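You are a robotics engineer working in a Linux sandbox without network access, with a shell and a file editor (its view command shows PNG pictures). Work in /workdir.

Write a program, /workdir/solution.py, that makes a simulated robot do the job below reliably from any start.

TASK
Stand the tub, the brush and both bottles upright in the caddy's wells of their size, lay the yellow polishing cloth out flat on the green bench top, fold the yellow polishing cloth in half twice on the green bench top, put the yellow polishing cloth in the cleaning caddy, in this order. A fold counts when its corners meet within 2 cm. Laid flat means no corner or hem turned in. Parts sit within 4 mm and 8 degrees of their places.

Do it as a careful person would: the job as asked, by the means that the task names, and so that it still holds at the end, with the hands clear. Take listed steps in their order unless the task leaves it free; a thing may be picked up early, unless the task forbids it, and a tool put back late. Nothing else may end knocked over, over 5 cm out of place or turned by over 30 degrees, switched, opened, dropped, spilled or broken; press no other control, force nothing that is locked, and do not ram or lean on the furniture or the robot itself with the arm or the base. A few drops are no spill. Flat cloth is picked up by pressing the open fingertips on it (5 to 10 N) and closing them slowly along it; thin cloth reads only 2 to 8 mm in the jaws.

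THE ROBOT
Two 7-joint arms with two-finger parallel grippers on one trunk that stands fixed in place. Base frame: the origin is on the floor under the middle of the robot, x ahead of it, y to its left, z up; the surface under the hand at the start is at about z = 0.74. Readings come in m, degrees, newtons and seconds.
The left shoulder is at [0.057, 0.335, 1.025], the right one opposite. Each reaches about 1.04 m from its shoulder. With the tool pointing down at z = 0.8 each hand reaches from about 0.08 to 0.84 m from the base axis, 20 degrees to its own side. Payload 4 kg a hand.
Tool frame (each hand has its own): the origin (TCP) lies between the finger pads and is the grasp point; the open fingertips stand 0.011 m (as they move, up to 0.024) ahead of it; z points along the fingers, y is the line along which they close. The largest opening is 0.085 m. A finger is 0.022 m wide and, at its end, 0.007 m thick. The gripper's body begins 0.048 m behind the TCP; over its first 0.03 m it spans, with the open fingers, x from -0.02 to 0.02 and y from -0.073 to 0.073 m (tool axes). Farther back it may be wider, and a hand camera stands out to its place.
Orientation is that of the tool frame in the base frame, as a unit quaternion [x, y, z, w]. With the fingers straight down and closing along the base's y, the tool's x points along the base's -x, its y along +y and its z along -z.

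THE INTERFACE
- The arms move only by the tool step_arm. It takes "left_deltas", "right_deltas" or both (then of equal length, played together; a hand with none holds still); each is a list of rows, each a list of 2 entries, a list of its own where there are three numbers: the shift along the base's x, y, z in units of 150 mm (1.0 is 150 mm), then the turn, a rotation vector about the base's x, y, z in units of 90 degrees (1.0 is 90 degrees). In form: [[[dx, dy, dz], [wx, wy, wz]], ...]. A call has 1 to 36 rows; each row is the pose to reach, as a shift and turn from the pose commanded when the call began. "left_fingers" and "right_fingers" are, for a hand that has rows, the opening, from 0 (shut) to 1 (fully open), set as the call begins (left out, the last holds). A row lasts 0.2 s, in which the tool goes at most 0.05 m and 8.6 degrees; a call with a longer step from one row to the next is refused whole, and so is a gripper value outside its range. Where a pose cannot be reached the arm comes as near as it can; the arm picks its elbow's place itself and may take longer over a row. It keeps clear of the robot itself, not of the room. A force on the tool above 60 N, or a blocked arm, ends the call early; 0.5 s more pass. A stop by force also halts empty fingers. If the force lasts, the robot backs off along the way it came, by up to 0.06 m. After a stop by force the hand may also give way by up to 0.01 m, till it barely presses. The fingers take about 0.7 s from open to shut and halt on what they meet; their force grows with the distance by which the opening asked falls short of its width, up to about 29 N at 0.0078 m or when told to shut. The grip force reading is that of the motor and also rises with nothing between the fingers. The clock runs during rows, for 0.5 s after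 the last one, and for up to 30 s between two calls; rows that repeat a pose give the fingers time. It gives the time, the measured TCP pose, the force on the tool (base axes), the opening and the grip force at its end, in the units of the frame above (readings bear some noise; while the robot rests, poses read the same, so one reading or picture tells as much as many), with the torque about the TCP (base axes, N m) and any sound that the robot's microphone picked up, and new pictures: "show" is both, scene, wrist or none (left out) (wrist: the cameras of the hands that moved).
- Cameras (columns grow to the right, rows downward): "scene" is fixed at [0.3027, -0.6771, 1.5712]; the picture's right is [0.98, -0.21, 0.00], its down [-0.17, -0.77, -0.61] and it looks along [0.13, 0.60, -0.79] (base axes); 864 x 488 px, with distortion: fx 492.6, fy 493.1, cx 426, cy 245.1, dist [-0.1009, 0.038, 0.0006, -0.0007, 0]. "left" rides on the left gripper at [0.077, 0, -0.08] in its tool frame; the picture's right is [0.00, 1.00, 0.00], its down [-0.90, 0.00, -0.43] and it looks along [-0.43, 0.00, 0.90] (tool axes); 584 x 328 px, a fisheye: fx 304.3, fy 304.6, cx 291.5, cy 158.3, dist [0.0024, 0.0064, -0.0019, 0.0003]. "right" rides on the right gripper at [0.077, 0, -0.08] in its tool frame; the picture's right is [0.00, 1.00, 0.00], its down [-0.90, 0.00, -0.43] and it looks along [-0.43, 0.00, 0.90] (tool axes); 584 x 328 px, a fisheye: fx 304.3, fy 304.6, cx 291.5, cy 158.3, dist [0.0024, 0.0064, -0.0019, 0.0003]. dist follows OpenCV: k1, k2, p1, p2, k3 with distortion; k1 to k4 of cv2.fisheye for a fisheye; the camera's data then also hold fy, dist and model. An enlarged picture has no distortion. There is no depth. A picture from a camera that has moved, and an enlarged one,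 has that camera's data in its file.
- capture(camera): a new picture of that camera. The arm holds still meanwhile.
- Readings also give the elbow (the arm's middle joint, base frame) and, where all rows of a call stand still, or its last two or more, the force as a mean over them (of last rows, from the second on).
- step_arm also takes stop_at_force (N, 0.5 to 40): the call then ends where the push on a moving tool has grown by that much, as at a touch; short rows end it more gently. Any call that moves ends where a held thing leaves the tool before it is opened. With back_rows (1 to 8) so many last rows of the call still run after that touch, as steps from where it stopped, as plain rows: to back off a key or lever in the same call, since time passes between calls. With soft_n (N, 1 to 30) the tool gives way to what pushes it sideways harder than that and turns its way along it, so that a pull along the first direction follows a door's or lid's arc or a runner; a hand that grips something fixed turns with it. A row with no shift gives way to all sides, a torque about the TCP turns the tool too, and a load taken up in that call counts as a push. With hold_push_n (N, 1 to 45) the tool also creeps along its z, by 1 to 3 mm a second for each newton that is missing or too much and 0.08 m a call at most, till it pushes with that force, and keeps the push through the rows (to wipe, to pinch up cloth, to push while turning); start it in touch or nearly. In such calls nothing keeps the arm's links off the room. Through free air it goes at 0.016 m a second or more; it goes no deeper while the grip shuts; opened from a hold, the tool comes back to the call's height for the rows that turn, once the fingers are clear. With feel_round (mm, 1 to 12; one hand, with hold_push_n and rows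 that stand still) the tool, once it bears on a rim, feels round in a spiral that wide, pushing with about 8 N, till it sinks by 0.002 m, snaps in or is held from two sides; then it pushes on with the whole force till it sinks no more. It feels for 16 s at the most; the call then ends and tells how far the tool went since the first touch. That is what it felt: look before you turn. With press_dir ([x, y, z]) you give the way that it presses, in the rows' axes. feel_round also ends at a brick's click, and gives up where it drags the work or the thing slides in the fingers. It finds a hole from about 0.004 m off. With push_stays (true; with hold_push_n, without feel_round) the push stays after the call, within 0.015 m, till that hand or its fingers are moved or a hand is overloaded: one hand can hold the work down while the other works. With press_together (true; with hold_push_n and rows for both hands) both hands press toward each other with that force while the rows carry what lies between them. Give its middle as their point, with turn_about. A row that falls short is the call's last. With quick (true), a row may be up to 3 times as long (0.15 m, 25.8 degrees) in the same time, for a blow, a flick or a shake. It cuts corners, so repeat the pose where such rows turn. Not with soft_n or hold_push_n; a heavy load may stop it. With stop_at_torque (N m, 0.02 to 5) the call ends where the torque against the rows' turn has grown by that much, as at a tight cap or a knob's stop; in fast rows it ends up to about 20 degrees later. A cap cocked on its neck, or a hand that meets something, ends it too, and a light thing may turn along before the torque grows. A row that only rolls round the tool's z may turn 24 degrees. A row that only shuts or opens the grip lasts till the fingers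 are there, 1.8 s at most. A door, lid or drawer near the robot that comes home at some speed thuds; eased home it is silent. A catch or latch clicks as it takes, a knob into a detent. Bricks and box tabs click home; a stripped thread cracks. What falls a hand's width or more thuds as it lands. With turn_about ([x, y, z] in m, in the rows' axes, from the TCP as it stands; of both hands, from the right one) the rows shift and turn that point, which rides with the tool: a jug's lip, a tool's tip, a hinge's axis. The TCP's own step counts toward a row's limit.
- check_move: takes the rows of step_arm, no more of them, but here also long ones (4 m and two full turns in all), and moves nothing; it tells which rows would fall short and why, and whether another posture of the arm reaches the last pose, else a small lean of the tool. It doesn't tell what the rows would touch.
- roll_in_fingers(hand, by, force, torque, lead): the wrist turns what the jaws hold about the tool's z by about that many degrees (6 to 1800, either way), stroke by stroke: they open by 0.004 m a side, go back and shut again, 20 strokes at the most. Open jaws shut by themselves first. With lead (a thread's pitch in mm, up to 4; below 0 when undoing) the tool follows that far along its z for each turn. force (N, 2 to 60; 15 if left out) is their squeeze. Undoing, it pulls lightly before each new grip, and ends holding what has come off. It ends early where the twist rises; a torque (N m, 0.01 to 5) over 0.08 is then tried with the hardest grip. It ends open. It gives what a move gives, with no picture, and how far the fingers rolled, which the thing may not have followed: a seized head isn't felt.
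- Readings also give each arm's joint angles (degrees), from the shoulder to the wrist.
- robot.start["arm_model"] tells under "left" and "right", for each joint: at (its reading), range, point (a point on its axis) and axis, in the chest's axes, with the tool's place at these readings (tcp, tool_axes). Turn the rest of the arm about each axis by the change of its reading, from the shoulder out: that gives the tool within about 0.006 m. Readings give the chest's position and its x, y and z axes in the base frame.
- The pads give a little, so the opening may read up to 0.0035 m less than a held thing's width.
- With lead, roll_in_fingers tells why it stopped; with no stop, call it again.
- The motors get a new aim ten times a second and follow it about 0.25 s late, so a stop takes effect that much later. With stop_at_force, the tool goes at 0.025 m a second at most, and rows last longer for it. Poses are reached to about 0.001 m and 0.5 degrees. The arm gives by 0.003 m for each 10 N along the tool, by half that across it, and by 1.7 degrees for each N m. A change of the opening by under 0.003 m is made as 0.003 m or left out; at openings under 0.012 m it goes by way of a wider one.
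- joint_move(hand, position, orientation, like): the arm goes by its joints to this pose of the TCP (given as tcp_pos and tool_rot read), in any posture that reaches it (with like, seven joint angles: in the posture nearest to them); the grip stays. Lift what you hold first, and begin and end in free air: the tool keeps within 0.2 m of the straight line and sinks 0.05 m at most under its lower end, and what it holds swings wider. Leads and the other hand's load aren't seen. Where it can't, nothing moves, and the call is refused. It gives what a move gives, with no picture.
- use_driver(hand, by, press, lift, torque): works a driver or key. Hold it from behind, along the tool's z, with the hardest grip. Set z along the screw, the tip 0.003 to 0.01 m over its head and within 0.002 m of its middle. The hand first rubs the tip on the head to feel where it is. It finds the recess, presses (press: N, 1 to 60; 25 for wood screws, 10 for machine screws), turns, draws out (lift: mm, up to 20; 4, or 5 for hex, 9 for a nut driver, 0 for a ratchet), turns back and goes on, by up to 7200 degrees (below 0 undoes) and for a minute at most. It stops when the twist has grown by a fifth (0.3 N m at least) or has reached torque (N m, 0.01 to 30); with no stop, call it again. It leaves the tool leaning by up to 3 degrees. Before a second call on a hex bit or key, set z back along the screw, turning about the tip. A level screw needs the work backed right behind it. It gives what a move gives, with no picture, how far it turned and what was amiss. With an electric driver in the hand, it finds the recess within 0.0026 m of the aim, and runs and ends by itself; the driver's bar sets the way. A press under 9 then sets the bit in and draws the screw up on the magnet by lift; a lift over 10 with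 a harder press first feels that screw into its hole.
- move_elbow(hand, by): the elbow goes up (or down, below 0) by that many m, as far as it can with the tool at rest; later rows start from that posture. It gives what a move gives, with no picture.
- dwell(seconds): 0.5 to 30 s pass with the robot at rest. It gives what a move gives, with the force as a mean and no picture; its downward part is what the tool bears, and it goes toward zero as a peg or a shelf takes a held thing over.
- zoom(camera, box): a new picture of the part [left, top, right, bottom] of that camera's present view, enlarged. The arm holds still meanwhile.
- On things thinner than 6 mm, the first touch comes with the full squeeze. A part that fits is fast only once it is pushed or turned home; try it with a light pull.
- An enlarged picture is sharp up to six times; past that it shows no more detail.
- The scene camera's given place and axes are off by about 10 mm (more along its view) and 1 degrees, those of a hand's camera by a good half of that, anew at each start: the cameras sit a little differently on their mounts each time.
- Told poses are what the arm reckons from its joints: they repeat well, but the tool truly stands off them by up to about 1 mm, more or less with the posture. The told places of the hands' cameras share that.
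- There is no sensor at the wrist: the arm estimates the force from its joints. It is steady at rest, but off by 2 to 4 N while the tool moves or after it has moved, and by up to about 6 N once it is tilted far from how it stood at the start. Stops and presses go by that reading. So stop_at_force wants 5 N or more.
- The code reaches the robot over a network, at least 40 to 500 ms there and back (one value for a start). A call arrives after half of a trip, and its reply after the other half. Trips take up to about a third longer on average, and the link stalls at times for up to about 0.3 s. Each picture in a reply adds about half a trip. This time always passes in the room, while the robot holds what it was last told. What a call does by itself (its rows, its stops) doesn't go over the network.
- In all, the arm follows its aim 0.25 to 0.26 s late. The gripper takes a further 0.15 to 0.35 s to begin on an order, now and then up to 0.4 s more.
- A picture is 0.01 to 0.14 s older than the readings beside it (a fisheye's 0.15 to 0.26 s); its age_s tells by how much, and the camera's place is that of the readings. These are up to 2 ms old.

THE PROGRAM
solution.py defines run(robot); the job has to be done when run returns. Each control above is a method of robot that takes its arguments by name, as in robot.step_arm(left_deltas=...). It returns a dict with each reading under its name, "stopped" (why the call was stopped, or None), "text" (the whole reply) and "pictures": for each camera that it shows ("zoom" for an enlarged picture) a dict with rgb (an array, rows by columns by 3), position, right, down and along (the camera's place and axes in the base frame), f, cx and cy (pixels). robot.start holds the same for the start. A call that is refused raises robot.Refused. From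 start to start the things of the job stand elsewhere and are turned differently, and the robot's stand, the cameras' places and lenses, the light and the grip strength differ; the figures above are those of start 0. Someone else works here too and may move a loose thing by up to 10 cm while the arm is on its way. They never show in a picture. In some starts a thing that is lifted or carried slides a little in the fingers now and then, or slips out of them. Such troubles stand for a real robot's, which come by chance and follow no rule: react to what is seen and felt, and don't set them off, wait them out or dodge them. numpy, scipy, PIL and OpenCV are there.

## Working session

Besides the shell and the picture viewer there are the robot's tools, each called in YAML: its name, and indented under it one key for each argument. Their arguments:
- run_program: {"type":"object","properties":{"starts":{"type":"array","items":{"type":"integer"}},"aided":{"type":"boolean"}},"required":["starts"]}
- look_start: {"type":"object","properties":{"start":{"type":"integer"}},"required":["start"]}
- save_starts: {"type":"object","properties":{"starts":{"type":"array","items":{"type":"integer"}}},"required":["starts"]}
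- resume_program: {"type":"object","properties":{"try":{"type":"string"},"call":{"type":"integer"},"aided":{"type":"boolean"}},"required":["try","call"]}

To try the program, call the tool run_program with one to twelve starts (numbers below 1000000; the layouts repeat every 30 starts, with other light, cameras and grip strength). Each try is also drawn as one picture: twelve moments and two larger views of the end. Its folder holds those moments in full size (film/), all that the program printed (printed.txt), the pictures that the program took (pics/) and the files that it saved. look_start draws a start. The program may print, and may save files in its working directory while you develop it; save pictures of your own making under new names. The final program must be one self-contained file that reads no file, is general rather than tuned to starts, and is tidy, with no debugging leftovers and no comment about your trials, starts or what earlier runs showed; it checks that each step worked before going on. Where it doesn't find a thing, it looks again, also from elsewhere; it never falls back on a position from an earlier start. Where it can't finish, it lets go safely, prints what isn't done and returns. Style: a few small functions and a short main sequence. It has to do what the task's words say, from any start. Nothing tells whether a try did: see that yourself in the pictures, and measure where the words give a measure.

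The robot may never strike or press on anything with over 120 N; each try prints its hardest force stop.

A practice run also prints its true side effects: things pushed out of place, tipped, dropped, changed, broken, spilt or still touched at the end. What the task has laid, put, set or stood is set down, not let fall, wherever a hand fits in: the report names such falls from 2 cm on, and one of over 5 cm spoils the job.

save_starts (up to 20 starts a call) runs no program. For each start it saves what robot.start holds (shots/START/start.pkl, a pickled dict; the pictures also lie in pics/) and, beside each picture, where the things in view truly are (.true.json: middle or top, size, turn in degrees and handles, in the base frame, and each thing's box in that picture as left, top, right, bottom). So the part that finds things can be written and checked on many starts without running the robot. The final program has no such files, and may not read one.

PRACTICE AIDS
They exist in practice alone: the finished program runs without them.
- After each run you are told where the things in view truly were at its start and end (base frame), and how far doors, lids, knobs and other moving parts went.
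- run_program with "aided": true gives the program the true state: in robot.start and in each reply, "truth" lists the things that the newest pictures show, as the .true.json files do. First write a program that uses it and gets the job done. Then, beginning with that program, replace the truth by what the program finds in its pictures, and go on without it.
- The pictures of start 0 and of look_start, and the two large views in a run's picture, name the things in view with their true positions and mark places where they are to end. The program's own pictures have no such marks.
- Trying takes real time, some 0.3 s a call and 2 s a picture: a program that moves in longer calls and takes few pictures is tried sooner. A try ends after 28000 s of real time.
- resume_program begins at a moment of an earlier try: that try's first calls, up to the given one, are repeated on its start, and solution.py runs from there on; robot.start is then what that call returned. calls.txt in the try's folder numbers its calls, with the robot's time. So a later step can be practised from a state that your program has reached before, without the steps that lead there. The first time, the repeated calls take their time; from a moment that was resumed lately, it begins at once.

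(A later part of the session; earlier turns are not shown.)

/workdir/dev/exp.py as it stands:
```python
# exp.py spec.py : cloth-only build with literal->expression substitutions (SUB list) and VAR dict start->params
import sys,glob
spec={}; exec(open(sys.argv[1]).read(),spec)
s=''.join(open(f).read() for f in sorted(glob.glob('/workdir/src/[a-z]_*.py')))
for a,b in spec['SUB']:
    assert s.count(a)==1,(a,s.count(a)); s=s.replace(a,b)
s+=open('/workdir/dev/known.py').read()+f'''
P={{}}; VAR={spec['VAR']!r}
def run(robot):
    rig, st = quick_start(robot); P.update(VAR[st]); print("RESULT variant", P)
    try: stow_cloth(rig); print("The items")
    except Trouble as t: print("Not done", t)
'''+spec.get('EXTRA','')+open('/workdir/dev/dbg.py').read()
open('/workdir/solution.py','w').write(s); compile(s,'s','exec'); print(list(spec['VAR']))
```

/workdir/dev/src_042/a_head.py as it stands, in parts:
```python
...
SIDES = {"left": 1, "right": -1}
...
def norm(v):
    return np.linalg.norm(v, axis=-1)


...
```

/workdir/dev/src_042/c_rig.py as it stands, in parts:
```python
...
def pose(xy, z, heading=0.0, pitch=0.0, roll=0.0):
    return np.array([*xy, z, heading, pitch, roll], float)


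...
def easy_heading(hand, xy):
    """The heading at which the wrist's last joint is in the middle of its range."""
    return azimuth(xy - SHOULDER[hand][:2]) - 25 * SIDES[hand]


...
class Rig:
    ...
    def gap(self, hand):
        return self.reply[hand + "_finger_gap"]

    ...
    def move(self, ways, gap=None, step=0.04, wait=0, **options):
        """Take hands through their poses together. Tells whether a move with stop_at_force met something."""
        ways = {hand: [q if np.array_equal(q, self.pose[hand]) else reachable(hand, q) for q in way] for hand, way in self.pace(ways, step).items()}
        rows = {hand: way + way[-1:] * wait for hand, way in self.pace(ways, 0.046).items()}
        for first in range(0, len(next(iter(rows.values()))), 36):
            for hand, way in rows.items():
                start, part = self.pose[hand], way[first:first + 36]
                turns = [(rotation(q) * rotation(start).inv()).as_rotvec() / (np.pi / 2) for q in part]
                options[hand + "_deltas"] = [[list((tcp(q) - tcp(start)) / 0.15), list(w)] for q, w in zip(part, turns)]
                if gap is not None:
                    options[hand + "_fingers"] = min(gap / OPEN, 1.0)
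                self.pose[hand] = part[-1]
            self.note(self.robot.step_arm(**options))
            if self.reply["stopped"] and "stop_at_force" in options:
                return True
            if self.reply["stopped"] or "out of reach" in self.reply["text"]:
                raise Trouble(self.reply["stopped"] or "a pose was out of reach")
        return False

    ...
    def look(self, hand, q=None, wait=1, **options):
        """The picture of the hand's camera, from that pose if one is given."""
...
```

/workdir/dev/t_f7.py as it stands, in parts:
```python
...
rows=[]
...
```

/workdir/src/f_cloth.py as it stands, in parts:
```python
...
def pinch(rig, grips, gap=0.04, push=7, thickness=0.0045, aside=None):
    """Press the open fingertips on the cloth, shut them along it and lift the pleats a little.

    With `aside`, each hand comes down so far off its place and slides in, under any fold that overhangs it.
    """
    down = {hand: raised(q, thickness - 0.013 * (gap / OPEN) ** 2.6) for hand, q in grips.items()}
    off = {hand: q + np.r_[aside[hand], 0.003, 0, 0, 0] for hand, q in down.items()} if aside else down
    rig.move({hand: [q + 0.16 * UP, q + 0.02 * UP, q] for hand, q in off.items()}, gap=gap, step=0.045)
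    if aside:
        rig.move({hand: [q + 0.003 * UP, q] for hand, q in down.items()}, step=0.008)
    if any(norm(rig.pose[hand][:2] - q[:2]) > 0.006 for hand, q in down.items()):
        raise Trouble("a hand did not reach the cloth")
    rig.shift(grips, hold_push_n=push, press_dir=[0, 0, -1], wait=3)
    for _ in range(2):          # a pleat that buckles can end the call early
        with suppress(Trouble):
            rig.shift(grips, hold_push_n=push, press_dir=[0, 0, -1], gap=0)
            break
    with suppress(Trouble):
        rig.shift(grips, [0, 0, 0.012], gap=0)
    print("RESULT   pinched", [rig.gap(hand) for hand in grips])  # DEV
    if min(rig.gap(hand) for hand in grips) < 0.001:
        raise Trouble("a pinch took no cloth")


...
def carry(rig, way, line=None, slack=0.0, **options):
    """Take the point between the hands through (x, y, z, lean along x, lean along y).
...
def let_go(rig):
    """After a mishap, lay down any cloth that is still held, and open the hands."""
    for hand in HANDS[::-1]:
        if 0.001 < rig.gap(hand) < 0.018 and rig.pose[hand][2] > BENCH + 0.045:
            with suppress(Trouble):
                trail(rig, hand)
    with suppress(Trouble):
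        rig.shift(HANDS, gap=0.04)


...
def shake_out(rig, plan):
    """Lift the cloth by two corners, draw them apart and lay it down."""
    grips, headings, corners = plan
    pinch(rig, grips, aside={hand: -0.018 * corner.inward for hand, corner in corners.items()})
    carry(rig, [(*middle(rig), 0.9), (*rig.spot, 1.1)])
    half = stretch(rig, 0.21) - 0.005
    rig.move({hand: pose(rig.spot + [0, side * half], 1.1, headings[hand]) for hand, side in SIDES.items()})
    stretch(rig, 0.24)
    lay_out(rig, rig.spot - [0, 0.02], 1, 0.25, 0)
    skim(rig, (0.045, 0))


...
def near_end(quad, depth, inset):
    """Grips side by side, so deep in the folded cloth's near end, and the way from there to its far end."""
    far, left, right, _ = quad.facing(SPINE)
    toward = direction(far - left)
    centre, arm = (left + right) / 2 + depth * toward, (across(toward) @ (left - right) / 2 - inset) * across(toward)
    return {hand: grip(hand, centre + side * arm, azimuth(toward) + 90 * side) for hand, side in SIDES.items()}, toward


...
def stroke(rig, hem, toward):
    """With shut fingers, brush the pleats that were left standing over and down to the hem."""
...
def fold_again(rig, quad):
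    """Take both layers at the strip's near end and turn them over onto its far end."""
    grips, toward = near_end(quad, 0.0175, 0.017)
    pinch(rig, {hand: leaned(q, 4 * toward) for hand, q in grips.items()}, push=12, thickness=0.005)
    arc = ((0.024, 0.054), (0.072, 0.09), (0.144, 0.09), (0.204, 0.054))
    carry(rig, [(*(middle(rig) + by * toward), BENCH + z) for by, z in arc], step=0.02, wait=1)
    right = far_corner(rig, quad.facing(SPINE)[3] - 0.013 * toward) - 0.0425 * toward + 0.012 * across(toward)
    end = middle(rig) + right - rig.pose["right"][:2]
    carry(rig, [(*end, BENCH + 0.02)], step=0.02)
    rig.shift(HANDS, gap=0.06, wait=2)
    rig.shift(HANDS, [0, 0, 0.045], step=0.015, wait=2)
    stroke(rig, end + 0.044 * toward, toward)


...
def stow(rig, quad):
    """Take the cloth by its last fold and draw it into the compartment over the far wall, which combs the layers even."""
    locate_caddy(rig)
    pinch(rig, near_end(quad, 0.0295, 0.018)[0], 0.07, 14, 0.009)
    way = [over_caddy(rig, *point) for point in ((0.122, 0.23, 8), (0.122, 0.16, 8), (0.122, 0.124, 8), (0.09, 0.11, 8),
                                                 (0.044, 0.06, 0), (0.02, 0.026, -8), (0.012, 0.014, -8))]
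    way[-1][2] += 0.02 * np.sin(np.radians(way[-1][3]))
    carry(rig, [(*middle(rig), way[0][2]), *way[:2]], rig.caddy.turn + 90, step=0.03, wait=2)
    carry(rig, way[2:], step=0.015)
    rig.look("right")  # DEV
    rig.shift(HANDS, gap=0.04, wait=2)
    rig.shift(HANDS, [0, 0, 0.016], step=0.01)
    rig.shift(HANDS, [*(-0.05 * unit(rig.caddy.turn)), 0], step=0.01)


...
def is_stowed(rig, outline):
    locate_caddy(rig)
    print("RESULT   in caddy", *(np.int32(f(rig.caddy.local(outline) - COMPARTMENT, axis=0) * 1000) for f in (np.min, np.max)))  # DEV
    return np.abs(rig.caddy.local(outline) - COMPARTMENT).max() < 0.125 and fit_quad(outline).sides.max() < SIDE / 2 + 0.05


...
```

View /workdir/pics/v.png

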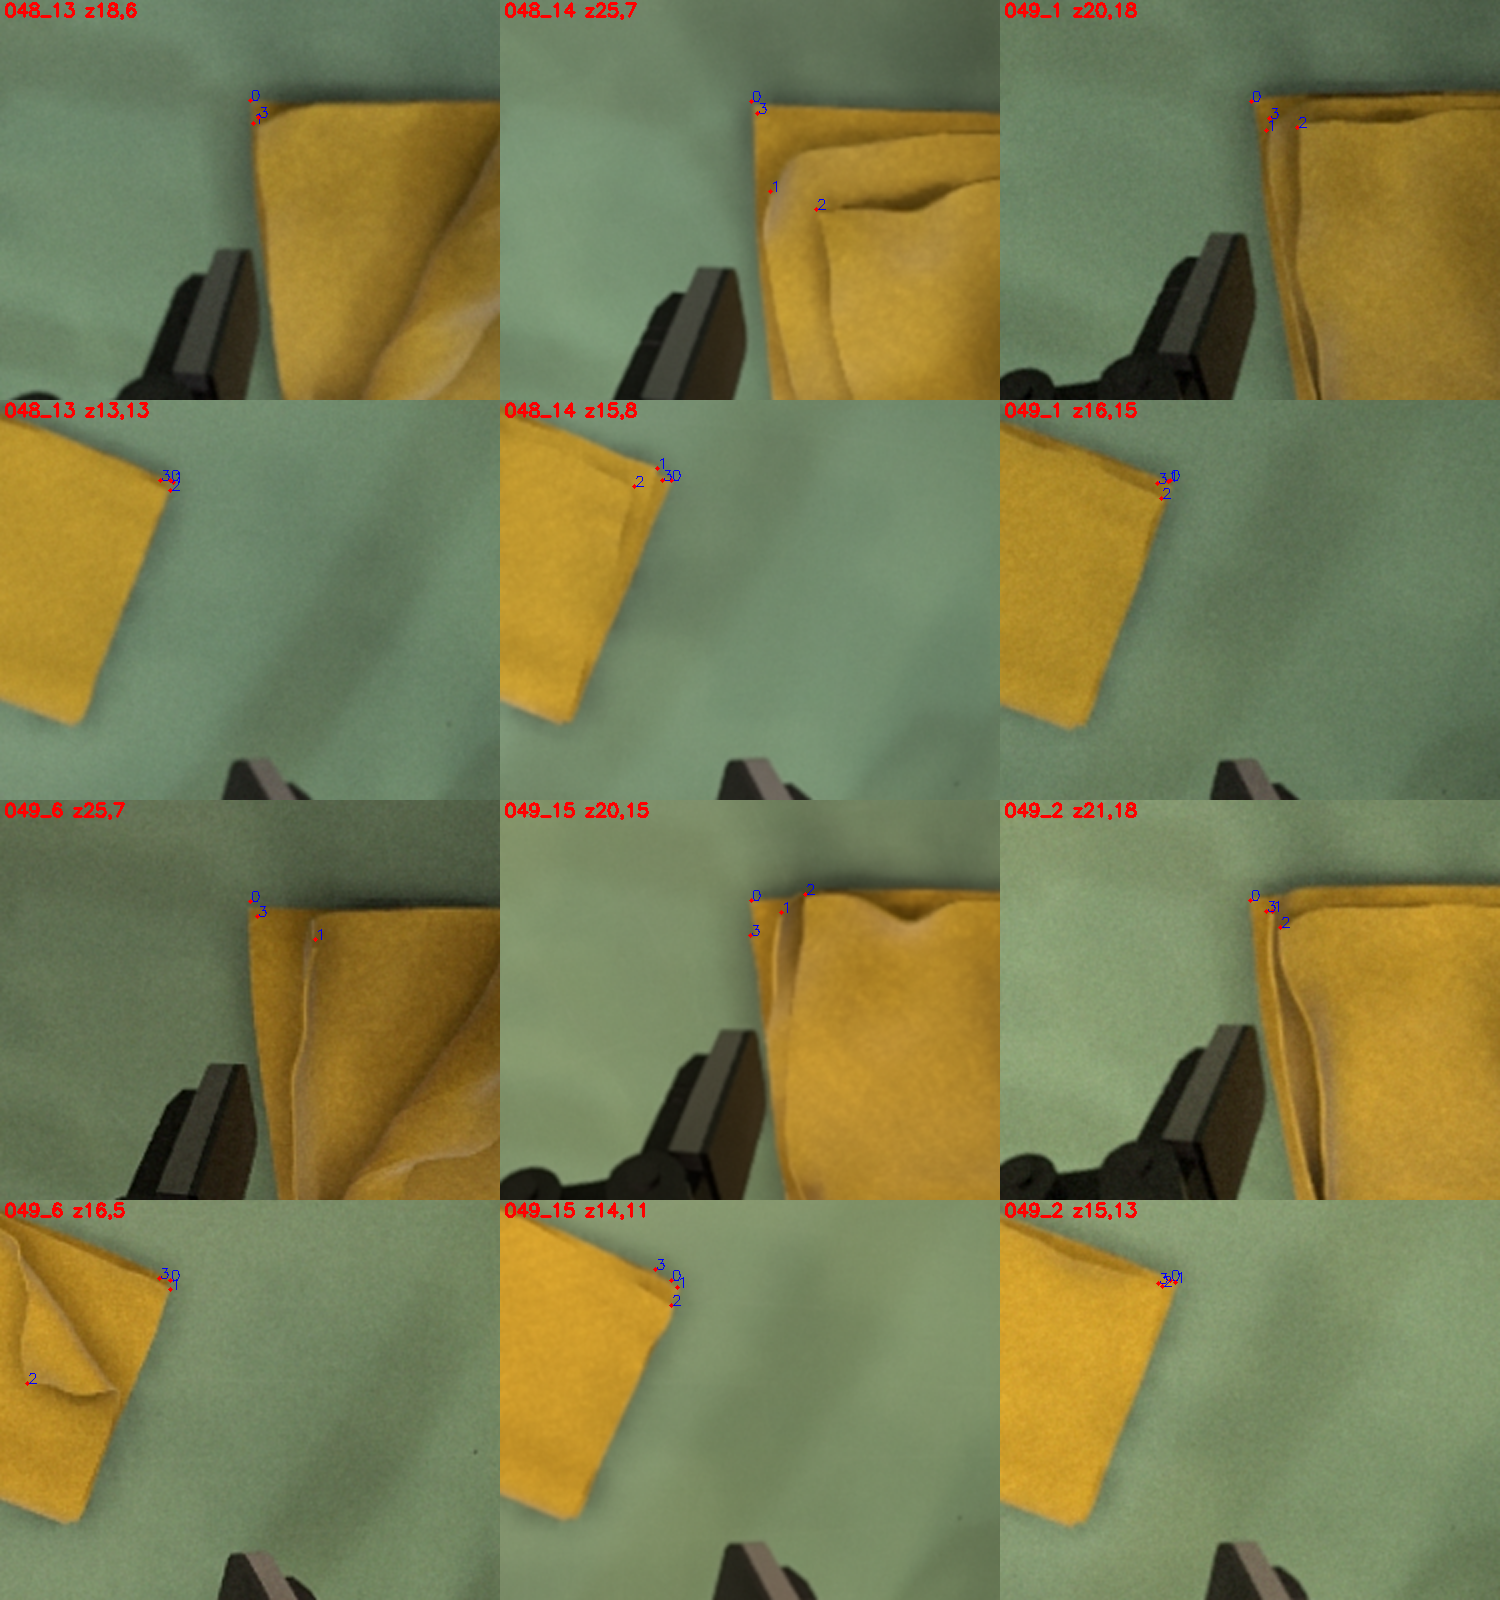

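```bash
cd /workdir && python3 - <<'E'
def edit(p,*pairs):
    s=open(p).read()
    for a,b in pairs:
        assert s.count(a)==1,(a,s.count(a)); s=s.replace(a,b)
    open(p,'w').write(s)
edit('src/f_cloth.py',
("near_end(quad, 0.0175, 0.017)","near_end(quad, 0.0145, 0.017)"),
("grips.items()}, push=12, thickness=0.005)","grips.items()}, 0.045, 12, 0.005)"),
("for hand in grips) < 0.001:","for hand in grips) < 0.0005:"),
("if 0.001 < rig.gap(hand) < 0.018","if 0.0005 < rig.gap(hand) < 0.018"),
("(0.122, 0.23, 8), (0.122, 0.16, 8), (0.122, 0.124, 8), (0.09, 0.11, 8)","(0.125, 0.23, 8), (0.15, 0.18, 8), (0.15, 0.126, 8), (0.09, 0.11, 8)"),
("""    rig.move({hand: pose(rig.spot + [0, side * half], 1.1, headings[hand]) for hand, side in SIDES.items()})
""","""    rig.move({hand: pose(rig.spot + [0, side * half], 1.1, np.clip(headings[hand], *easy_heading(hand, rig.spot) + [-125, 125]))
              for hand, side in SIDES.items()})
"""))
edit('src/c_rig.py',
("""            if self.reply["stopped"] or "out of reach" in self.reply["text"]:
""","""            short = max(norm(self.pose[hand][:3] - way[:first + 36][-1][:3]) for hand, way in rows.items())
            if self.reply["stopped"] or ("out of reach" in self.reply["text"] and short > 0.012):
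"""))
E
cat > dev/x50.py <<'E'
SUB=[("range(24)","range(7)"),
("0.045, 12, 0.005)","0.045, 12, 0.005)\n    rig.look('right')"),
("    stroke(rig, end + 0.044","    rig.look('right')\n    stroke(rig, end + 0.044"),
("0.07, 14, 0.009)\n","0.07, 14, 0.009)\n    rig.look('right')\n"),
("    carry(rig, way[2:], step=0.015)\n","    rig.look('right')\n    carry(rig, way[2:], step=0.015)\n"),
("        if last == 5 and is_stowed(rig, outline):","        if last == 5:")]
S=[4,14,24,10,23,11,17,8,3,5,6,15]
VAR={s:dict() for k,s in enumerate(S)}
E
python3 dev/exp.py dev/x50.py && python3 dev/t_mock.py | tail -2
```

```text
[4, 14, 24, 10, 23, 11, 17, 8, 3, 5, 6, 15]
RESULT   pinched [0.003]
RESULT   pinched [0.003]
```

run_program:
  starts: [4,14,24,10,23,11,17,8,3,5,6,15]
  aided: true

```text
start 4: the program ran to its end; ended at 276 s after 104 calls; force stops 0; side effects: none; picture: runs/050_start4/film.png
truly, at the start (base frame, m): cleaning caddy middle [0.44, 0.063, 0.754], turned -92.0 degrees; green swab tub middle [0.258, 0.167, 0.78], turned -92.0 degrees; blue screen spray middle [0.252, 0.037, 0.792], turned -92.0 degrees; red keyboard brush middle [0.255, 0.099, 0.78], turned -92.0 degrees; orange dropper bottle middle [0.25, -0.021, 0.779], turned -92.0 degrees; yellow polishing cloth middle [0.395, -0.337, 0.759], its own corners [[0.462, -0.36, 0.741], [0.472, -0.266, 0.741], [0.305, -0.354, 0.741], [0.391, -0.463, 0.741]], 25% lying open; green bench top top [0.53, -0.355, 0.74], turned -90.0 degrees; cleaning caddy top [0.441, 0.097, 0.744], turned -92.0 degrees; bottle tray middle [0.254, 0.079, 0.744], turned -92.0 degrees
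truly, at the end (base frame, m): cleaning caddy middle [0.44, 0.063, 0.754], turned -92.0 degrees; green swab tub middle [0.258, 0.167, 0.78], turned -92.0 degrees; blue screen spray middle [0.252, 0.037, 0.792], turned -92.0 degrees; red keyboard brush middle [0.255, 0.099, 0.78], turned -92.0 degrees; orange dropper bottle middle [0.25, -0.021, 0.779], turned -92.0 degrees; yellow polishing cloth middle [0.48, 0.112, 0.752], its own corners [[0.542, 0.033, 0.765], [0.541, 0.04, 0.771], [0.539, 0.04, 0.773], [0.542, 0.037, 0.758]], 22% lying open; green bench top top [0.53, -0.355, 0.74], turned -90.0 degrees; cleaning caddy top [0.441, 0.097, 0.744], turned -92.0 degrees; bottle tray middle [0.254, 0.079, 0.744], turned -92.0 degrees

start 14: the program ran to its end; ended at 294 s after 104 calls; force stops 0; side effects: none; picture: runs/050_start14/film.png
truly, at the start (base frame, m): cleaning caddy middle [0.444, 0.074, 0.754], turned -91.0 degrees; green swab tub middle [0.265, 0.16, 0.78], turned -96.0 degrees; blue screen spray middle [0.251, 0.03, 0.792], turned -96.0 degrees; red keyboard brush middle [0.257, 0.092, 0.78], turned -96.0 degrees; orange dropper bottle middle [0.244, -0.027, 0.779], turned -96.0 degrees; yellow polishing cloth middle [0.395, -0.337, 0.759], its own corners [[0.462, -0.36, 0.741], [0.472, -0.266, 0.741], [0.305, -0.354, 0.741], [0.391, -0.463, 0.741]], 25% lying open; green bench top top [0.53, -0.355, 0.74], turned -90.0 degrees; cleaning caddy top [0.445, 0.108, 0.744], turned -91.0 degrees; bottle tray middle [0.255, 0.072, 0.744], turned -96.0 degrees
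truly, at the end (base frame, m): cleaning caddy middle [0.444, 0.074, 0.754], turned -91.0 degrees; green swab tub middle [0.265, 0.16, 0.78], turned -96.0 degrees; blue screen spray middle [0.251, 0.03, 0.792], turned -96.0 degrees; red keyboard brush middle [0.257, 0.092, 0.78], turned -96.0 degrees; orange dropper bottle middle [0.244, -0.027, 0.779], turned -96.0 degrees; yellow polishing cloth middle [0.484, 0.121, 0.752], its own corners [[0.547, 0.044, 0.767], [0.549, 0.051, 0.77], [0.54, 0.042, 0.768], [0.537, 0.073, 0.781]], 23% lying open; green bench top top [0.53, -0.355, 0.74], turned -90.0 degrees; cleaning caddy top [0.445, 0.108, 0.744], turned -91.0 degrees; bottle tray middle [0.255, 0.072, 0.744], turned -96.0 degrees

start 24: the program ran to its end; ended at 314 s after 135 calls; force stops 0; side effects: polishing cloth is still touched; picture: runs/050_start24/film.png
truly, at the start (base frame, m): cleaning caddy middle [0.54, 0.059, 0.754], turned -89.0 degrees; green swab tub middle [0.352, 0.177, 0.78], turned -89.0 degrees; blue screen spray middle [0.354, 0.047, 0.792], turned -89.0 degrees; red keyboard brush middle [0.353, 0.109, 0.78], turned -89.0 degrees; orange dropper bottle middle [0.355, -0.011, 0.779], turned -89.0 degrees; yellow polishing cloth middle [0.495, -0.337, 0.759], its own corners [[0.562, -0.36, 0.741], [0.572, -0.266, 0.741], [0.405, -0.354, 0.741], [0.491, -0.463, 0.741]], 25% lying open; green bench top top [0.63, -0.355, 0.74], turned -90.0 degrees; cleaning caddy top [0.54, 0.093, 0.744], turned -89.0 degrees; bottle tray middle [0.353, 0.089, 0.744], turned -89.0 degrees
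truly, at the end (base frame, m): cleaning caddy middle [0.54, 0.059, 0.754], turned -89.0 degrees; green swab tub middle [0.352, 0.177, 0.78], turned -89.0 degrees; blue screen spray middle [0.354, 0.047, 0.792], turned -89.0 degrees; red keyboard brush middle [0.353, 0.109, 0.78], turned -89.0 degrees; orange dropper bottle middle [0.355, -0.011, 0.779], turned -89.0 degrees; yellow polishing cloth middle [0.521, -0.286, 0.744], its own corners [[0.554, -0.218, 0.741], [0.359, -0.168, 0.759], [0.398, -0.449, 0.744], [0.616, -0.38, 0.743]], 80% lying open; green bench top top [0.63, -0.355, 0.74], turned -90.0 degrees; cleaning caddy top [0.54, 0.093, 0.744], turned -89.0 degrees; bottle tray middle [0.353, 0.089, 0.744], turned -89.0 degrees

start 10: the program ran to its end; ended at 253 s after 104 calls; force stops 0; side effects: none; picture: runs/050_start10/film.png
truly, at the start (base frame, m): cleaning caddy middle [0.437, 0.266, 0.754], turned -90.0 degrees; green swab tub middle [0.263, 0.325, 0.78], turned -89.0 degrees; blue screen spray middle [0.265, 0.195, 0.792], turned -89.0 degrees; red keyboard brush middle [0.264, 0.257, 0.78], turned -89.0 degrees; orange dropper bottle middle [0.266, 0.137, 0.779], turned -89.0 degrees; yellow polishing cloth middle [0.395, -0.187, 0.759], its own corners [[0.462, -0.21, 0.741], [0.472, -0.116, 0.741], [0.305, -0.204, 0.741], [0.391, -0.313, 0.741]], 25% lying open; green bench top top [0.53, -0.205, 0.74], turned -90.0 degrees; cleaning caddy top [0.437, 0.3, 0.744], turned -90.0 degrees; bottle tray middle [0.264, 0.237, 0.744], turned -89.0 degrees
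truly, at the end (base frame, m): cleaning caddy middle [0.437, 0.266, 0.754], turned -90.0 degrees; green swab tub middle [0.263, 0.325, 0.78], turned -89.0 degrees; blue screen spray middle [0.265, 0.195, 0.792], turned -89.0 degrees; red keyboard brush middle [0.264, 0.257, 0.78], turned -89.0 degrees; orange dropper bottle middle [0.266, 0.137, 0.779], turned -89.0 degrees; yellow polishing cloth middle [0.474, 0.311, 0.751], its own corners [[0.54, 0.23, 0.765], [0.536, 0.235, 0.772], [0.537, 0.238, 0.774], [0.54, 0.24, 0.753]], 24% lying open; green bench top top [0.53, -0.205, 0.74], turned -90.0 degrees; cleaning caddy top [0.437, 0.3, 0.744], turned -90.0 degrees; bottle tray middle [0.264, 0.237, 0.744], turned -89.0 degrees

start 23: the program ran to its end; ended at 259 s after 101 calls; force stops 0; side effects: none; picture: runs/050_start23/film.png
truly, at the start (base frame, m): cleaning caddy middle [0.505, 0.27, 0.754], turned -90.0 degrees; green swab tub middle [0.331, 0.367, 0.78], turned -91.0 degrees; blue screen spray middle [0.329, 0.237, 0.792], turned -91.0 degrees; red keyboard brush middle [0.33, 0.299, 0.78], turned -91.0 degrees; orange dropper bottle middle [0.327, 0.179, 0.779], turned -91.0 degrees; yellow polishing cloth middle [0.445, -0.137, 0.759], its own corners [[0.512, -0.16, 0.741], [0.522, -0.066, 0.741], [0.355, -0.154, 0.741], [0.441, -0.263, 0.741]], 25% lying open; green bench top top [0.58, -0.155, 0.74], turned -90.0 degrees; cleaning caddy top [0.505, 0.304, 0.744], turned -90.0 degrees; bottle tray middle [0.33, 0.279, 0.744], turned -91.0 degrees
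truly, at the end (base frame, m): cleaning caddy middle [0.505, 0.27, 0.754], turned -90.0 degrees; green swab tub middle [0.331, 0.367, 0.78], turned -91.0 degrees; blue screen spray middle [0.329, 0.237, 0.792], turned -91.0 degrees; red keyboard brush middle [0.33, 0.299, 0.78], turned -91.0 degrees; orange dropper bottle middle [0.327, 0.179, 0.779], turned -91.0 degrees; yellow polishing cloth middle [0.547, 0.312, 0.752], its own corners [[0.605, 0.247, 0.785], [0.602, 0.24, 0.777], [0.601, 0.236, 0.761], [0.607, 0.251, 0.783]], 23% lying open; green bench top top [0.58, -0.155, 0.74], turned -90.0 degrees; cleaning caddy top [0.505, 0.304, 0.744], turned -90.0 degrees; bottle tray middle [0.33, 0.279, 0.744], turned -91.0 degrees

start 11: the program ran to its end; ended at 261 s after 101 calls; force stops 0; side effects: none; picture: runs/050_start11/film.png
truly, at the start (base frame, m): cleaning caddy middle [0.555, 0.22, 0.754], turned -90.0 degrees; green swab tub middle [0.363, 0.331, 0.78], turned -90.0 degrees; blue screen spray middle [0.362, 0.201, 0.792], turned -90.0 degrees; red keyboard brush middle [0.363, 0.263, 0.78], turned -90.0 degrees; orange dropper bottle middle [0.362, 0.143, 0.779], turned -90.0 degrees; yellow polishing cloth middle [0.495, -0.187, 0.759], its own corners [[0.562, -0.21, 0.741], [0.572, -0.116, 0.741], [0.405, -0.204, 0.741], [0.491, -0.313, 0.741]], 25% lying open; green bench top top [0.63, -0.205, 0.74], turned -90.0 degrees; cleaning caddy top [0.555, 0.254, 0.744], turned -90.0 degrees; bottle tray middle [0.362, 0.243, 0.744], turned -90.0 degrees
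truly, at the end (base frame, m): cleaning caddy middle [0.555, 0.22, 0.754], turned -90.0 degrees; green swab tub middle [0.363, 0.331, 0.78], turned -90.0 degrees; blue screen spray middle [0.362, 0.201, 0.792], turned -90.0 degrees; red keyboard brush middle [0.363, 0.263, 0.78], turned -90.0 degrees; orange dropper bottle middle [0.362, 0.143, 0.779], turned -90.0 degrees; yellow polishing cloth middle [0.594, 0.271, 0.754], its own corners [[0.658, 0.194, 0.77], [0.655, 0.192, 0.769], [0.594, 0.283, 0.761], [0.658, 0.199, 0.772]], 24% lying open; green bench top top [0.63, -0.205, 0.74], turned -90.0 degrees; cleaning caddy top [0.555, 0.254, 0.744], turned -90.0 degrees; bottle tray middle [0.362, 0.243, 0.744], turned -90.0 degrees

start 17: the program ran to its end; ended at 289 s after 101 calls; force stops 0; side effects: none; picture: runs/050_start17/film.png
truly, at the start (base frame, m): cleaning caddy middle [0.543, 0.221, 0.754], turned -87.0 degrees; green swab tub middle [0.362, 0.31, 0.78], turned -94.0 degrees; blue screen spray middle [0.353, 0.18, 0.792], turned -94.0 degrees; red keyboard brush middle [0.357, 0.242, 0.78], turned -94.0 degrees; orange dropper bottle middle [0.349, 0.122, 0.779], turned -94.0 degrees; yellow polishing cloth middle [0.495, -0.187, 0.759], its own corners [[0.562, -0.21, 0.741], [0.572, -0.116, 0.741], [0.405, -0.204, 0.741], [0.491, -0.313, 0.741]], 25% lying open; green bench top top [0.63, -0.205, 0.74], turned -90.0 degrees; cleaning caddy top [0.542, 0.255, 0.744], turned -87.0 degrees; bottle tray middle [0.356, 0.222, 0.744], turned -94.0 degrees
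truly, at the end (base frame, m): cleaning caddy middle [0.543, 0.221, 0.754], turned -87.0 degrees; green swab tub middle [0.362, 0.31, 0.78], turned -94.0 degrees; blue screen spray middle [0.353, 0.18, 0.792], turned -94.0 degrees; red keyboard brush middle [0.357, 0.242, 0.78], turned -94.0 degrees; orange dropper bottle middle [0.349, 0.122, 0.779], turned -94.0 degrees; yellow polishing cloth middle [0.578, 0.259, 0.752], its own corners [[0.647, 0.171, 0.756], [0.637, 0.179, 0.755], [0.63, 0.177, 0.752], [0.648, 0.187, 0.757]], 23% lying open; green bench top top [0.63, -0.205, 0.74], turned -90.0 degrees; cleaning caddy top [0.542, 0.255, 0.744], turned -87.0 degrees; bottle tray middle [0.356, 0.222, 0.744], turned -94.0 degrees

start 8: the program ran to its end; ended at 318 s after 123 calls; force stops 0; side effects: none; picture: runs/050_start8/film.png
truly, at the start (base frame, m): cleaning caddy middle [0.6, 0.162, 0.754], turned -90.0 degrees; green swab tub middle [0.403, 0.246, 0.78], turned -90.0 degrees; blue screen spray middle [0.404, 0.116, 0.792], turned -90.0 degrees; red keyboard brush middle [0.404, 0.178, 0.78], turned -90.0 degrees; orange dropper bottle middle [0.405, 0.058, 0.779], turned -90.0 degrees; yellow polishing cloth middle [0.545, -0.237, 0.759], its own corners [[0.612, -0.26, 0.741], [0.622, -0.166, 0.741], [0.455, -0.254, 0.741], [0.541, -0.363, 0.741]], 25% lying open; green bench top top [0.68, -0.255, 0.74], turned -90.0 degrees; cleaning caddy top [0.6, 0.196, 0.744], turned -90.0 degrees; bottle tray middle [0.404, 0.158, 0.744], turned -90.0 degrees
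truly, at the end (base frame, m): cleaning caddy middle [0.6, 0.162, 0.754], turned -90.0 degrees; green swab tub middle [0.403, 0.246, 0.78], turned -90.0 degrees; blue screen spray middle [0.404, 0.116, 0.792], turned -90.0 degrees; red keyboard brush middle [0.404, 0.178, 0.78], turned -90.0 degrees; orange dropper bottle middle [0.405, 0.058, 0.779], turned -90.0 degrees; yellow polishing cloth middle [0.637, 0.199, 0.752], its own corners [[0.702, 0.119, 0.755], [0.703, 0.122, 0.757], [0.703, 0.118, 0.759], [0.702, 0.126, 0.752]], 23% lying open; green bench top top [0.68, -0.255, 0.74], turned -90.0 degrees; cleaning caddy top [0.6, 0.196, 0.744], turned -90.0 degrees; bottle tray middle [0.404, 0.158, 0.744], turned -90.0 degrees

start 3: the program ran to its end; ended at 255 s after 101 calls; force stops 0; side effects: none; picture: runs/050_start3/film.png
truly, at the start (base frame, m): cleaning caddy middle [0.553, 0.17, 0.754], turned -91.0 degrees; green swab tub middle [0.357, 0.254, 0.78], turned -90.0 degrees; blue screen spray middle [0.357, 0.124, 0.792], turned -90.0 degrees; red keyboard brush middle [0.357, 0.186, 0.78], turned -90.0 degrees; orange dropper bottle middle [0.358, 0.066, 0.779], turned -90.0 degrees; yellow polishing cloth middle [0.495, -0.237, 0.759], its own corners [[0.562, -0.26, 0.741], [0.572, -0.166, 0.741], [0.405, -0.254, 0.741], [0.491, -0.363, 0.741]], 25% lying open; green bench top top [0.63, -0.255, 0.74], turned -90.0 degrees; cleaning caddy top [0.554, 0.204, 0.744], turned -91.0 degrees; bottle tray middle [0.357, 0.166, 0.744], turned -90.0 degrees
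truly, at the end (base frame, m): cleaning caddy middle [0.553, 0.17, 0.754], turned -91.0 degrees; green swab tub middle [0.357, 0.254, 0.78], turned -90.0 degrees; blue screen spray middle [0.357, 0.124, 0.792], turned -90.0 degrees; red keyboard brush middle [0.357, 0.186, 0.78], turned -90.0 degrees; orange dropper bottle middle [0.358, 0.066, 0.779], turned -90.0 degrees; yellow polishing cloth middle [0.592, 0.215, 0.751], its own corners [[0.654, 0.149, 0.773], [0.65, 0.154, 0.781], [0.651, 0.142, 0.768], [0.656, 0.152, 0.772]], 24% lying open; green bench top top [0.63, -0.255, 0.74], turned -90.0 degrees; cleaning caddy top [0.554, 0.204, 0.744], turned -91.0 degrees; bottle tray middle [0.357, 0.166, 0.744], turned -90.0 degrees

start 5: the program ran to its end; ended at 268 s after 101 calls; force stops 0; side effects: none; picture: runs/050_start5/film.png
truly, at the start (base frame, m): cleaning caddy middle [0.555, 0.17, 0.754], turned -90.0 degrees; green swab tub middle [0.361, 0.256, 0.78], turned -90.0 degrees; blue screen spray middle [0.361, 0.126, 0.792], turned -90.0 degrees; red keyboard brush middle [0.361, 0.188, 0.78], turned -90.0 degrees; orange dropper bottle middle [0.36, 0.068, 0.779], turned -90.0 degrees; yellow polishing cloth middle [0.495, -0.237, 0.759], its own corners [[0.562, -0.26, 0.741], [0.572, -0.166, 0.741], [0.405, -0.254, 0.741], [0.491, -0.363, 0.741]], 25% lying open; green bench top top [0.63, -0.255, 0.74], turned -90.0 degrees; cleaning caddy top [0.555, 0.204, 0.744], turned -90.0 degrees; bottle tray middle [0.361, 0.168, 0.744], turned -90.0 degrees
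truly, at the end (base frame, m): cleaning caddy middle [0.555, 0.17, 0.754], turned -90.0 degrees; green swab tub middle [0.361, 0.256, 0.78], turned -90.0 degrees; blue screen spray middle [0.361, 0.126, 0.792], turned -90.0 degrees; red keyboard brush middle [0.361, 0.188, 0.78], turned -90.0 degrees; orange dropper bottle middle [0.36, 0.068, 0.779], turned -90.0 degrees; yellow polishing cloth middle [0.598, 0.217, 0.751], its own corners [[0.657, 0.137, 0.769], [0.648, 0.141, 0.774], [0.65, 0.141, 0.761], [0.658, 0.142, 0.768]], 24% lying open; green bench top top [0.63, -0.255, 0.74], turned -90.0 degrees; cleaning caddy top [0.555, 0.204, 0.744], turned -90.0 degrees; bottle tray middle [0.361, 0.168, 0.744], turned -90.0 degrees

start 6: the program ran to its end; ended at 264 s after 101 calls; force stops 0; side effects: none; picture: runs/050_start6/film.png
truly, at the start (base frame, m): cleaning caddy middle [0.549, 0.18, 0.754], turned -90.0 degrees; green swab tub middle [0.351, 0.28, 0.78], turned -88.0 degrees; blue screen spray middle [0.355, 0.15, 0.792], turned -88.0 degrees; red keyboard brush middle [0.353, 0.212, 0.78], turned -88.0 degrees; orange dropper bottle middle [0.357, 0.092, 0.779], turned -88.0 degrees; yellow polishing cloth middle [0.495, -0.237, 0.759], its own corners [[0.562, -0.26, 0.741], [0.572, -0.166, 0.741], [0.405, -0.254, 0.741], [0.491, -0.363, 0.741]], 25% lying open; green bench top top [0.63, -0.255, 0.74], turned -90.0 degrees; cleaning caddy top [0.549, 0.214, 0.744], turned -90.0 degrees; bottle tray middle [0.354, 0.192, 0.744], turned -88.0 degrees
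truly, at the end (base frame, m): cleaning caddy middle [0.549, 0.18, 0.754], turned -90.0 degrees; green swab tub middle [0.351, 0.28, 0.78], turned -88.0 degrees; blue screen spray middle [0.355, 0.15, 0.792], turned -88.0 degrees; red keyboard brush middle [0.353, 0.212, 0.78], turned -88.0 degrees; orange dropper bottle middle [0.357, 0.092, 0.779], turned -88.0 degrees; yellow polishing cloth middle [0.587, 0.224, 0.75], its own corners [[0.651, 0.154, 0.774], [0.651, 0.148, 0.764], [0.649, 0.148, 0.766], [0.652, 0.158, 0.772]], 24% lying open; green bench top top [0.63, -0.255, 0.74], turned -90.0 degrees; cleaning caddy top [0.549, 0.214, 0.744], turned -90.0 degrees; bottle tray middle [0.354, 0.192, 0.744], turned -88.0 degrees

start 15: the program ran to its end; ended at 317 s after 125 calls; force stops 0; side effects: none; picture: runs/050_start15/film.png
truly, at the start (base frame, m): cleaning caddy middle [0.499, 0.114, 0.754], turned -90.0 degrees; green swab tub middle [0.324, 0.199, 0.78], turned -91.0 degrees; blue screen spray middle [0.32, 0.069, 0.792], turned -91.0 degrees; red keyboard brush middle [0.322, 0.131, 0.78], turned -91.0 degrees; orange dropper bottle middle [0.319, 0.011, 0.779], turned -91.0 degrees; yellow polishing cloth middle [0.445, -0.287, 0.759], its own corners [[0.512, -0.31, 0.741], [0.522, -0.216, 0.741], [0.355, -0.304, 0.741], [0.441, -0.413, 0.741]], 25% lying open; green bench top top [0.58, -0.305, 0.74], turned -90.0 degrees; cleaning caddy top [0.5, 0.148, 0.744], turned -90.0 degrees; bottle tray middle [0.321, 0.111, 0.744], turned -91.0 degrees
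truly, at the end (base frame, m): cleaning caddy middle [0.499, 0.114, 0.754], turned -90.0 degrees; green swab tub middle [0.324, 0.199, 0.78], turned -91.0 degrees; blue screen spray middle [0.32, 0.069, 0.792], turned -91.0 degrees; red keyboard brush middle [0.322, 0.131, 0.78], turned -91.0 degrees; orange dropper bottle middle [0.319, 0.011, 0.779], turned -91.0 degrees; yellow polishing cloth middle [0.539, -0.223, 0.744], its own corners [[0.585, -0.32, 0.746], [0.582, -0.313, 0.757], [0.582, -0.309, 0.756], [0.585, -0.319, 0.741]], 27% lying open; green bench top top [0.58, -0.305, 0.74], turned -90.0 degrees; cleaning caddy top [0.5, 0.148, 0.744], turned -90.0 degrees; bottle tray middle [0.321, 0.111, 0.744], turned -91.0 degrees
```

```bash
cd /workdir; grep -h "Trying\|Not done\|CRASH\|reach" runs/050_start*/log.txt | cut -c1-200; python3 dev/t_f7.py 050; python3 dev/t_f6.py 050 | cut -c1-8,19-35,80-200; python3 dev/t_st.py 050 | cut -c1-130
```

```text
Trying again: stopped in row 12 (left hand): the held thing left the tool; the commanded pose is now the measured one
Not done the cloth's steps kept failing
Trying again: a pinch took no cloth
Not done the cloth's steps kept failing
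Not done the cloth's steps kept failing
050_3   H-c1  11  16 H-c2  16  13 z   1  1 Hz 26.0 close 0.9s g  3.2/27 F[-0.4,1.0,0.1]     c2-c1   32 LOST end 13
050_4   H-c1  10  13 H-c2  15  11 z   2  3 Hz 25.8 close 1.4s g  3.2/32 F[0.1,2.0,0.5]      c2-c1   12      end 13
050_5   H-c1  13  13 H-c2  19  10 z   1  1 Hz 25.8 close 0.9s g  4.0/42 F[1.5,0.5,-2.2]     c2-c1    4      end 14
050_6   H-c1  12  15 H-c2  19  15 z   3  1 Hz 26.1 close 0.9s g  9.0/16 F[2.1,0.1,4.2]      c2-c1   16      end 11
050_8   H-c1  11  17 H-c2  16  13 z   5  7 Hz 26.0 close 0.8s g  3.2/39 F[-0.3,-0.1,0.7]    c2-c1   20      end 12
050_10  H-c1  15  17 H-c2  19  13 z   1  1 Hz 25.6 close 1.0s g 12.0/20 F[0.3,1.6,-1.1]     c2-c1   10      end 14
050_11  H-c1   7  17 H-c2  12  12 z   1  1 Hz 26.0 close 0.8s g  1.6/23 F[0.3,2.1,-0.8]     c2-c1  114 LOST end 144
050_14  H-c1  13  15 H-c2  15  11 z   2  3 Hz 26.0 close 1.1s g  3.6/20 F[-0.2,2.0,0.0]     c2-c1   11      end 13
050_3    pinch-c1   8  14ot -42   9 |pre c1-H  48 -13 |c1-H  48 -14 c2-H  42 -14 bot moved   6   0 |t-b  -3  -4
050_4    pinch-c1   9  11ot -38  12 |pre c1-H  38 -11 |c1-H  45 -16 c2-H  46 -15 bot moved   1  -1 |t-b   7  -2
050_5    pinch-c1  11  11ot -41  13 |pre c1-H  35  -8 |c1-H  44 -13 c2-H  39 -12 bot moved   5   0 |t-b  -4   1
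050_6    pinch-c1  11  13ot -37  15 |pre c1-H  33 -15 |c1-H  40 -16 c2-H  46 -14 bot moved   2  -1 |t-b   4   1
050_8    pinch-c1  10  16ot -39  12 |pre c1-H  45 -10 |c1-H  47 -13 c2-H  48 -16 bot moved   2  -1 |t-b   6  -2
050_10   pinch-c1  13  15ot -39  10 |pre c1-H  24 -12 |c1-H  44 -17 c2-H  47 -13 bot moved   2  -2 |t-b   4  -3
050_11   pinch-c1   6  13ot -40  10 |pre c1-H  38  -9 |c1-H  39 -10 c2-H -71  79 bot moved   1  -2 |t-b -57  46
050_14   pinch-c1  11  14ot -40  11 |pre c1-H  35  -8 |c1-H  43 -12 c2-H  47  -9 bot moved   3   0 |t-b   1   1
== 3 {}
   search       x [ 3  2 -5  1] y [-1  4  0 -3] dz [ 3  2 13 11] z [ 3  2 13 11] max 13 
   stow         x [95 94 83 93] y [-49 -45 -49 -51] dz [-4 -5  6  4] z [ 4  3 14 12] max 16 ('g8.9/23', 'g7.6/25')
   stow         x [18 18 29 30] y [ -3  -2 -10   3] dz [-109 -111  -86 -108] z [69 67 92 70] max 28 ('g6.5/17', 'g7.6/25')
   stow         x [95 96 91 91] y [ -8  -5 -15  -3] dz [16 15 11 24] z [34 33 29 42] max 17 ('g6.5/16', 'g7.6/25')
== 4 {}
   search       x [-2 -3  4  2] y [ 0  5 -2 -2] dz [ 2  1 10  8] z [ 2  1 10  8] max 13 
   stow         x [85 84 84 85] y [-52 -47 -49 -49] dz [-6 -8  5  1] z [ 5  3 16 12] max 13 ('g5.9/16', 'g9.1/23')
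   stow         x [-2 -4 17 12] y [-14  -3 -11  -5] dz [-105 -103  -92 -103] z [74 76 87 76] max 25 ('g5.9/16', 'g9.1/22')
   stow         x [90 90 88 90] y [-20 -17 -12 -13] dz [11  3 19 16] z [26 18 34 31] max 16 ('g5.3/33', 'g9.1/22')
== 5 {}
   search       x [ 2  1 -5  0] y [-4  2  3 -1] dz [ 5  3 15 17] z [ 5  3 15 17] max 14 
   stow         x [94 93 82 91] y [-51 -47 -45 -48] dz [-2 -4  7 10] z [ 6  4 15 18] max 16 ('g5.9/32', 'g6.8/31')
   stow         x [22 24 41 43] y [-17  -9 -13 -13] dz [-108 -110  -83  -99] z [69 67 94 78] max 32 ('g5.9/32', 'g6.8/30')
   stow         x [94 95 88 85] y [-27 -22 -23 -23] dz [12 12  4 17] z [30 30 22 35] max 13 ('g5.5/31', 'g6.4/29')
   search       x [144 145 137 135] y [-24 -19 -20 -20] dz [-160 -161 -168 -155] z [29 28 21 34] max 13 ('g39.6/0', 'g40.5/0')
== 6 {}
   search       x [-1 -3  5 -1] y [-2  3  0  0] dz [4 2 9 6] z [4 2 9 6] max 11 
   stow         x [89 87 89 87] y [-51 -46 -49 -49] dz [-5 -7 -1 -4] z [5 3 9 6] max 7 ('g10.9/20', 'g14.1/18')
   stow         x [19 19 32 28] y [ -9  -1 -16 -16] dz [-111 -112  -86  -90] z [66 65 91 87] max 32 ('g10.2/20', 'g13.1/17')
   stow         x [95 96 93 95] y [-15 -11 -21 -21] dz [16 14  8  6] z [34 32 26 24] max 12 ('g10.2/20', 'g13.1/17')
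== 8 {}
   search       x [-1 -5  2  2] y [ 0  4 -3  0] dz [ 5  2 10  6] z [ 5  2 10  6] max 12 
   stow         x [80 76 77 80] y [-54 -50 -56 -53] dz [-4 -6  1 -2] z [ 5  3 10  7] max 9 ('g6.0/17', 'g6.8/23')
   stow         x [41 31 54 48] y [-22 -10 -31 -23] dz [-82 -87 -69 -75] z [ 94  89 107 101] max 35 ('g5.2/39', 'g6.4/21')
   stow         x [95 95 95 96] y [-31 -24 -32 -28] dz [-4 -7  0 -2] z [15 12 19 17] max 10 ('g5.2/39', 'g6.4/21')
== 10 {}
   search       x [ 0 -2  4  0] y [-3  8 -1 -3] dz [ 2  1 11  9] z [ 2  1 11  9] max 14 
   stow         x [79 78 78 79] y [-57 -46 -54 -56] dz [-6 -7  5  1] z [ 2  1 13  9] max 14 ('g8.0/22', 'g8.4/19')
   stow         x [14 -5 34 32] y [-20  -9 -22 -21] dz [-96 -91 -87 -91] z [81 86 90 86] max 41 ('g6.4/18', 'g8.0/19')
   stow         x [94 94 91 91] y [-27 -17 -19 -22] dz [ 6 -5 16 14] z [25 14 35 33] max 21 ('g6.4/18', 'g8.0/19')
== 11 {}
   search       x [ 17  20 -55  17] y [-33 -29  92 -29] dz [ 3  3  5 11] z [ 3  3  5 11] max 144 
   stow         x [79 82 44 78] y [-56 -53  68 -53] dz [ 0 -1 13  8] z [ 4  3 17 12] max 129 ('g6.7/18', 'g12.7/21')
   stow         x [31 27 31 35] y [ -8   0  86 -13] dz [-103 -109    5  -87] z [ 72  66 180  88] max 143 ('g6.0/16', 'g12.7/20')
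   stow         x [98 98 37 95] y [-15  -9  78 -17] dz [10 13 -3 10] z [30 33 17 30] max 112 ('g6.0/16', 'g12.7/20')
   search       x [148 148  84 145] y [-14  -9  75 -16] dz [-159 -157 -168 -160] z [30 32 21 29] max 109 ('g40.0/0', 'g40.0/0')
== 14 {}
   search       x [ 1 -2  3 -1] y [-3  3  1  0] dz [ 4  2 14  6] z [ 4  2 14  6] max 13 
   stow         x [83 80 82 82] y [-55 -50 -51 -51] dz [-3 -5  7  0] z [ 4  2 14  7] max 12 ('g10.0/12', 'g11.6/15')
   stow         x [-5 -1 17 11] y [-12  17 -15  -8] dz [-108 -132  -92 -105] z [71 47 87 74] max 54 ('g8.0/8', 'g11.2/14')
   stow         x [91 81 84 94] y [-16  13 -18  -9] dz [12 27 14 15] z [27 42 29 30] max 34 ('g8.3/9', 'g11.2/15')
== 17 {}
   search       x [ 4  2 -2 -3] y [-7  2 10 -6] dz [4 1 8 9] z [4 1 8 9] max 18 
   stow         x [91 88 72 75] y [-52 -46 -45 -51] dz [ -7 -10  -5  -6] z [5 2 7 6] max 21 ('g5.6/27', 'g8.1/29')
   stow         x [14  5 28 28] y [-12   2 -11 -10] dz [-104 -105  -74  -86] z [69 68 99 87] max 40 ('g5.6/26', 'g6.7/25')
   stow         x [100 101  82  90] y [-41 -25 -35 -33] dz [-3 -3 -8 -5] z [17 17 12 15] max 22 ('g5.6/26', 'g6.7/25')
== 23 {}
   search       x [ 4  2 -8  0] y [-2  2  2 -1] dz [ 5  3 14 16] z [ 5  3 14 16] max 15 
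   stow         x [103 101  81  97] y [-49 -45 -48 -47] dz [-2 -4  4  9] z [ 7  5 13 18] max 22 ('g7.3/39', 'g6.6/34')
   stow         x [28 24 48 47] y [ -1   7 -13  -9] dz [-120 -122  -76  -98] z [55 53 99 77] max 55 ('g7.3/38', 'g6.3/34')
   stow         x [100 102  96  97] y [-11  -6 -22 -18] dz [24 23  0 16] z [45 44 21 37] max 28 ('g7.3/38', 'g6.3/34')
== 24 {}
   search       x [ -6 -15   8  11] y [-10   9   3   0] dz [ 2  5 13  8] z [ 2  5 13  8] max 27 
   search       x [-162 -163 -145 -156] y [-20  -6  -3   1] dz [-188 -187 -188 -187] z [1 2 1 2] max 24 ('g39.6/0', 'g40.4/0')
   search       x [-26 -23 -10 -20] y [-12  -7   4   8] dz [-190 -188 -190 -190] z [1 3 1 1] max 22 ('g40.0/0', 'g40.0/0')Traceback (most recent call last):
  File "/workdir/dev/t_f7.py", line 12, in <module>
    i=rest.find("['far_corner'"); M=pics(rest[rest.rfind('#',0,i):])[0]; E=pics(rest[rest.find("['stroke'"):])[0]
                                                                           ~~~~~~~~~~~~~~~~~~~~~~~~~~~~~~~~~~~^^^
IndexError: list index out of range
Traceback (most recent call last):
  File "/workdir/dev/t_f6.py", line 13, in <module>
    i=rest.find("['far_corner'"); M=pics(rest[rest.rfind('#',0,i):])[0]; j=rest.find("['stroke'"); S=pics(rest[i:j]); E=pics(rest[j:])[0]
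                                                                                                                        ~~~~~~~~~~~~~~^^^
IndexError: list index out of range
```

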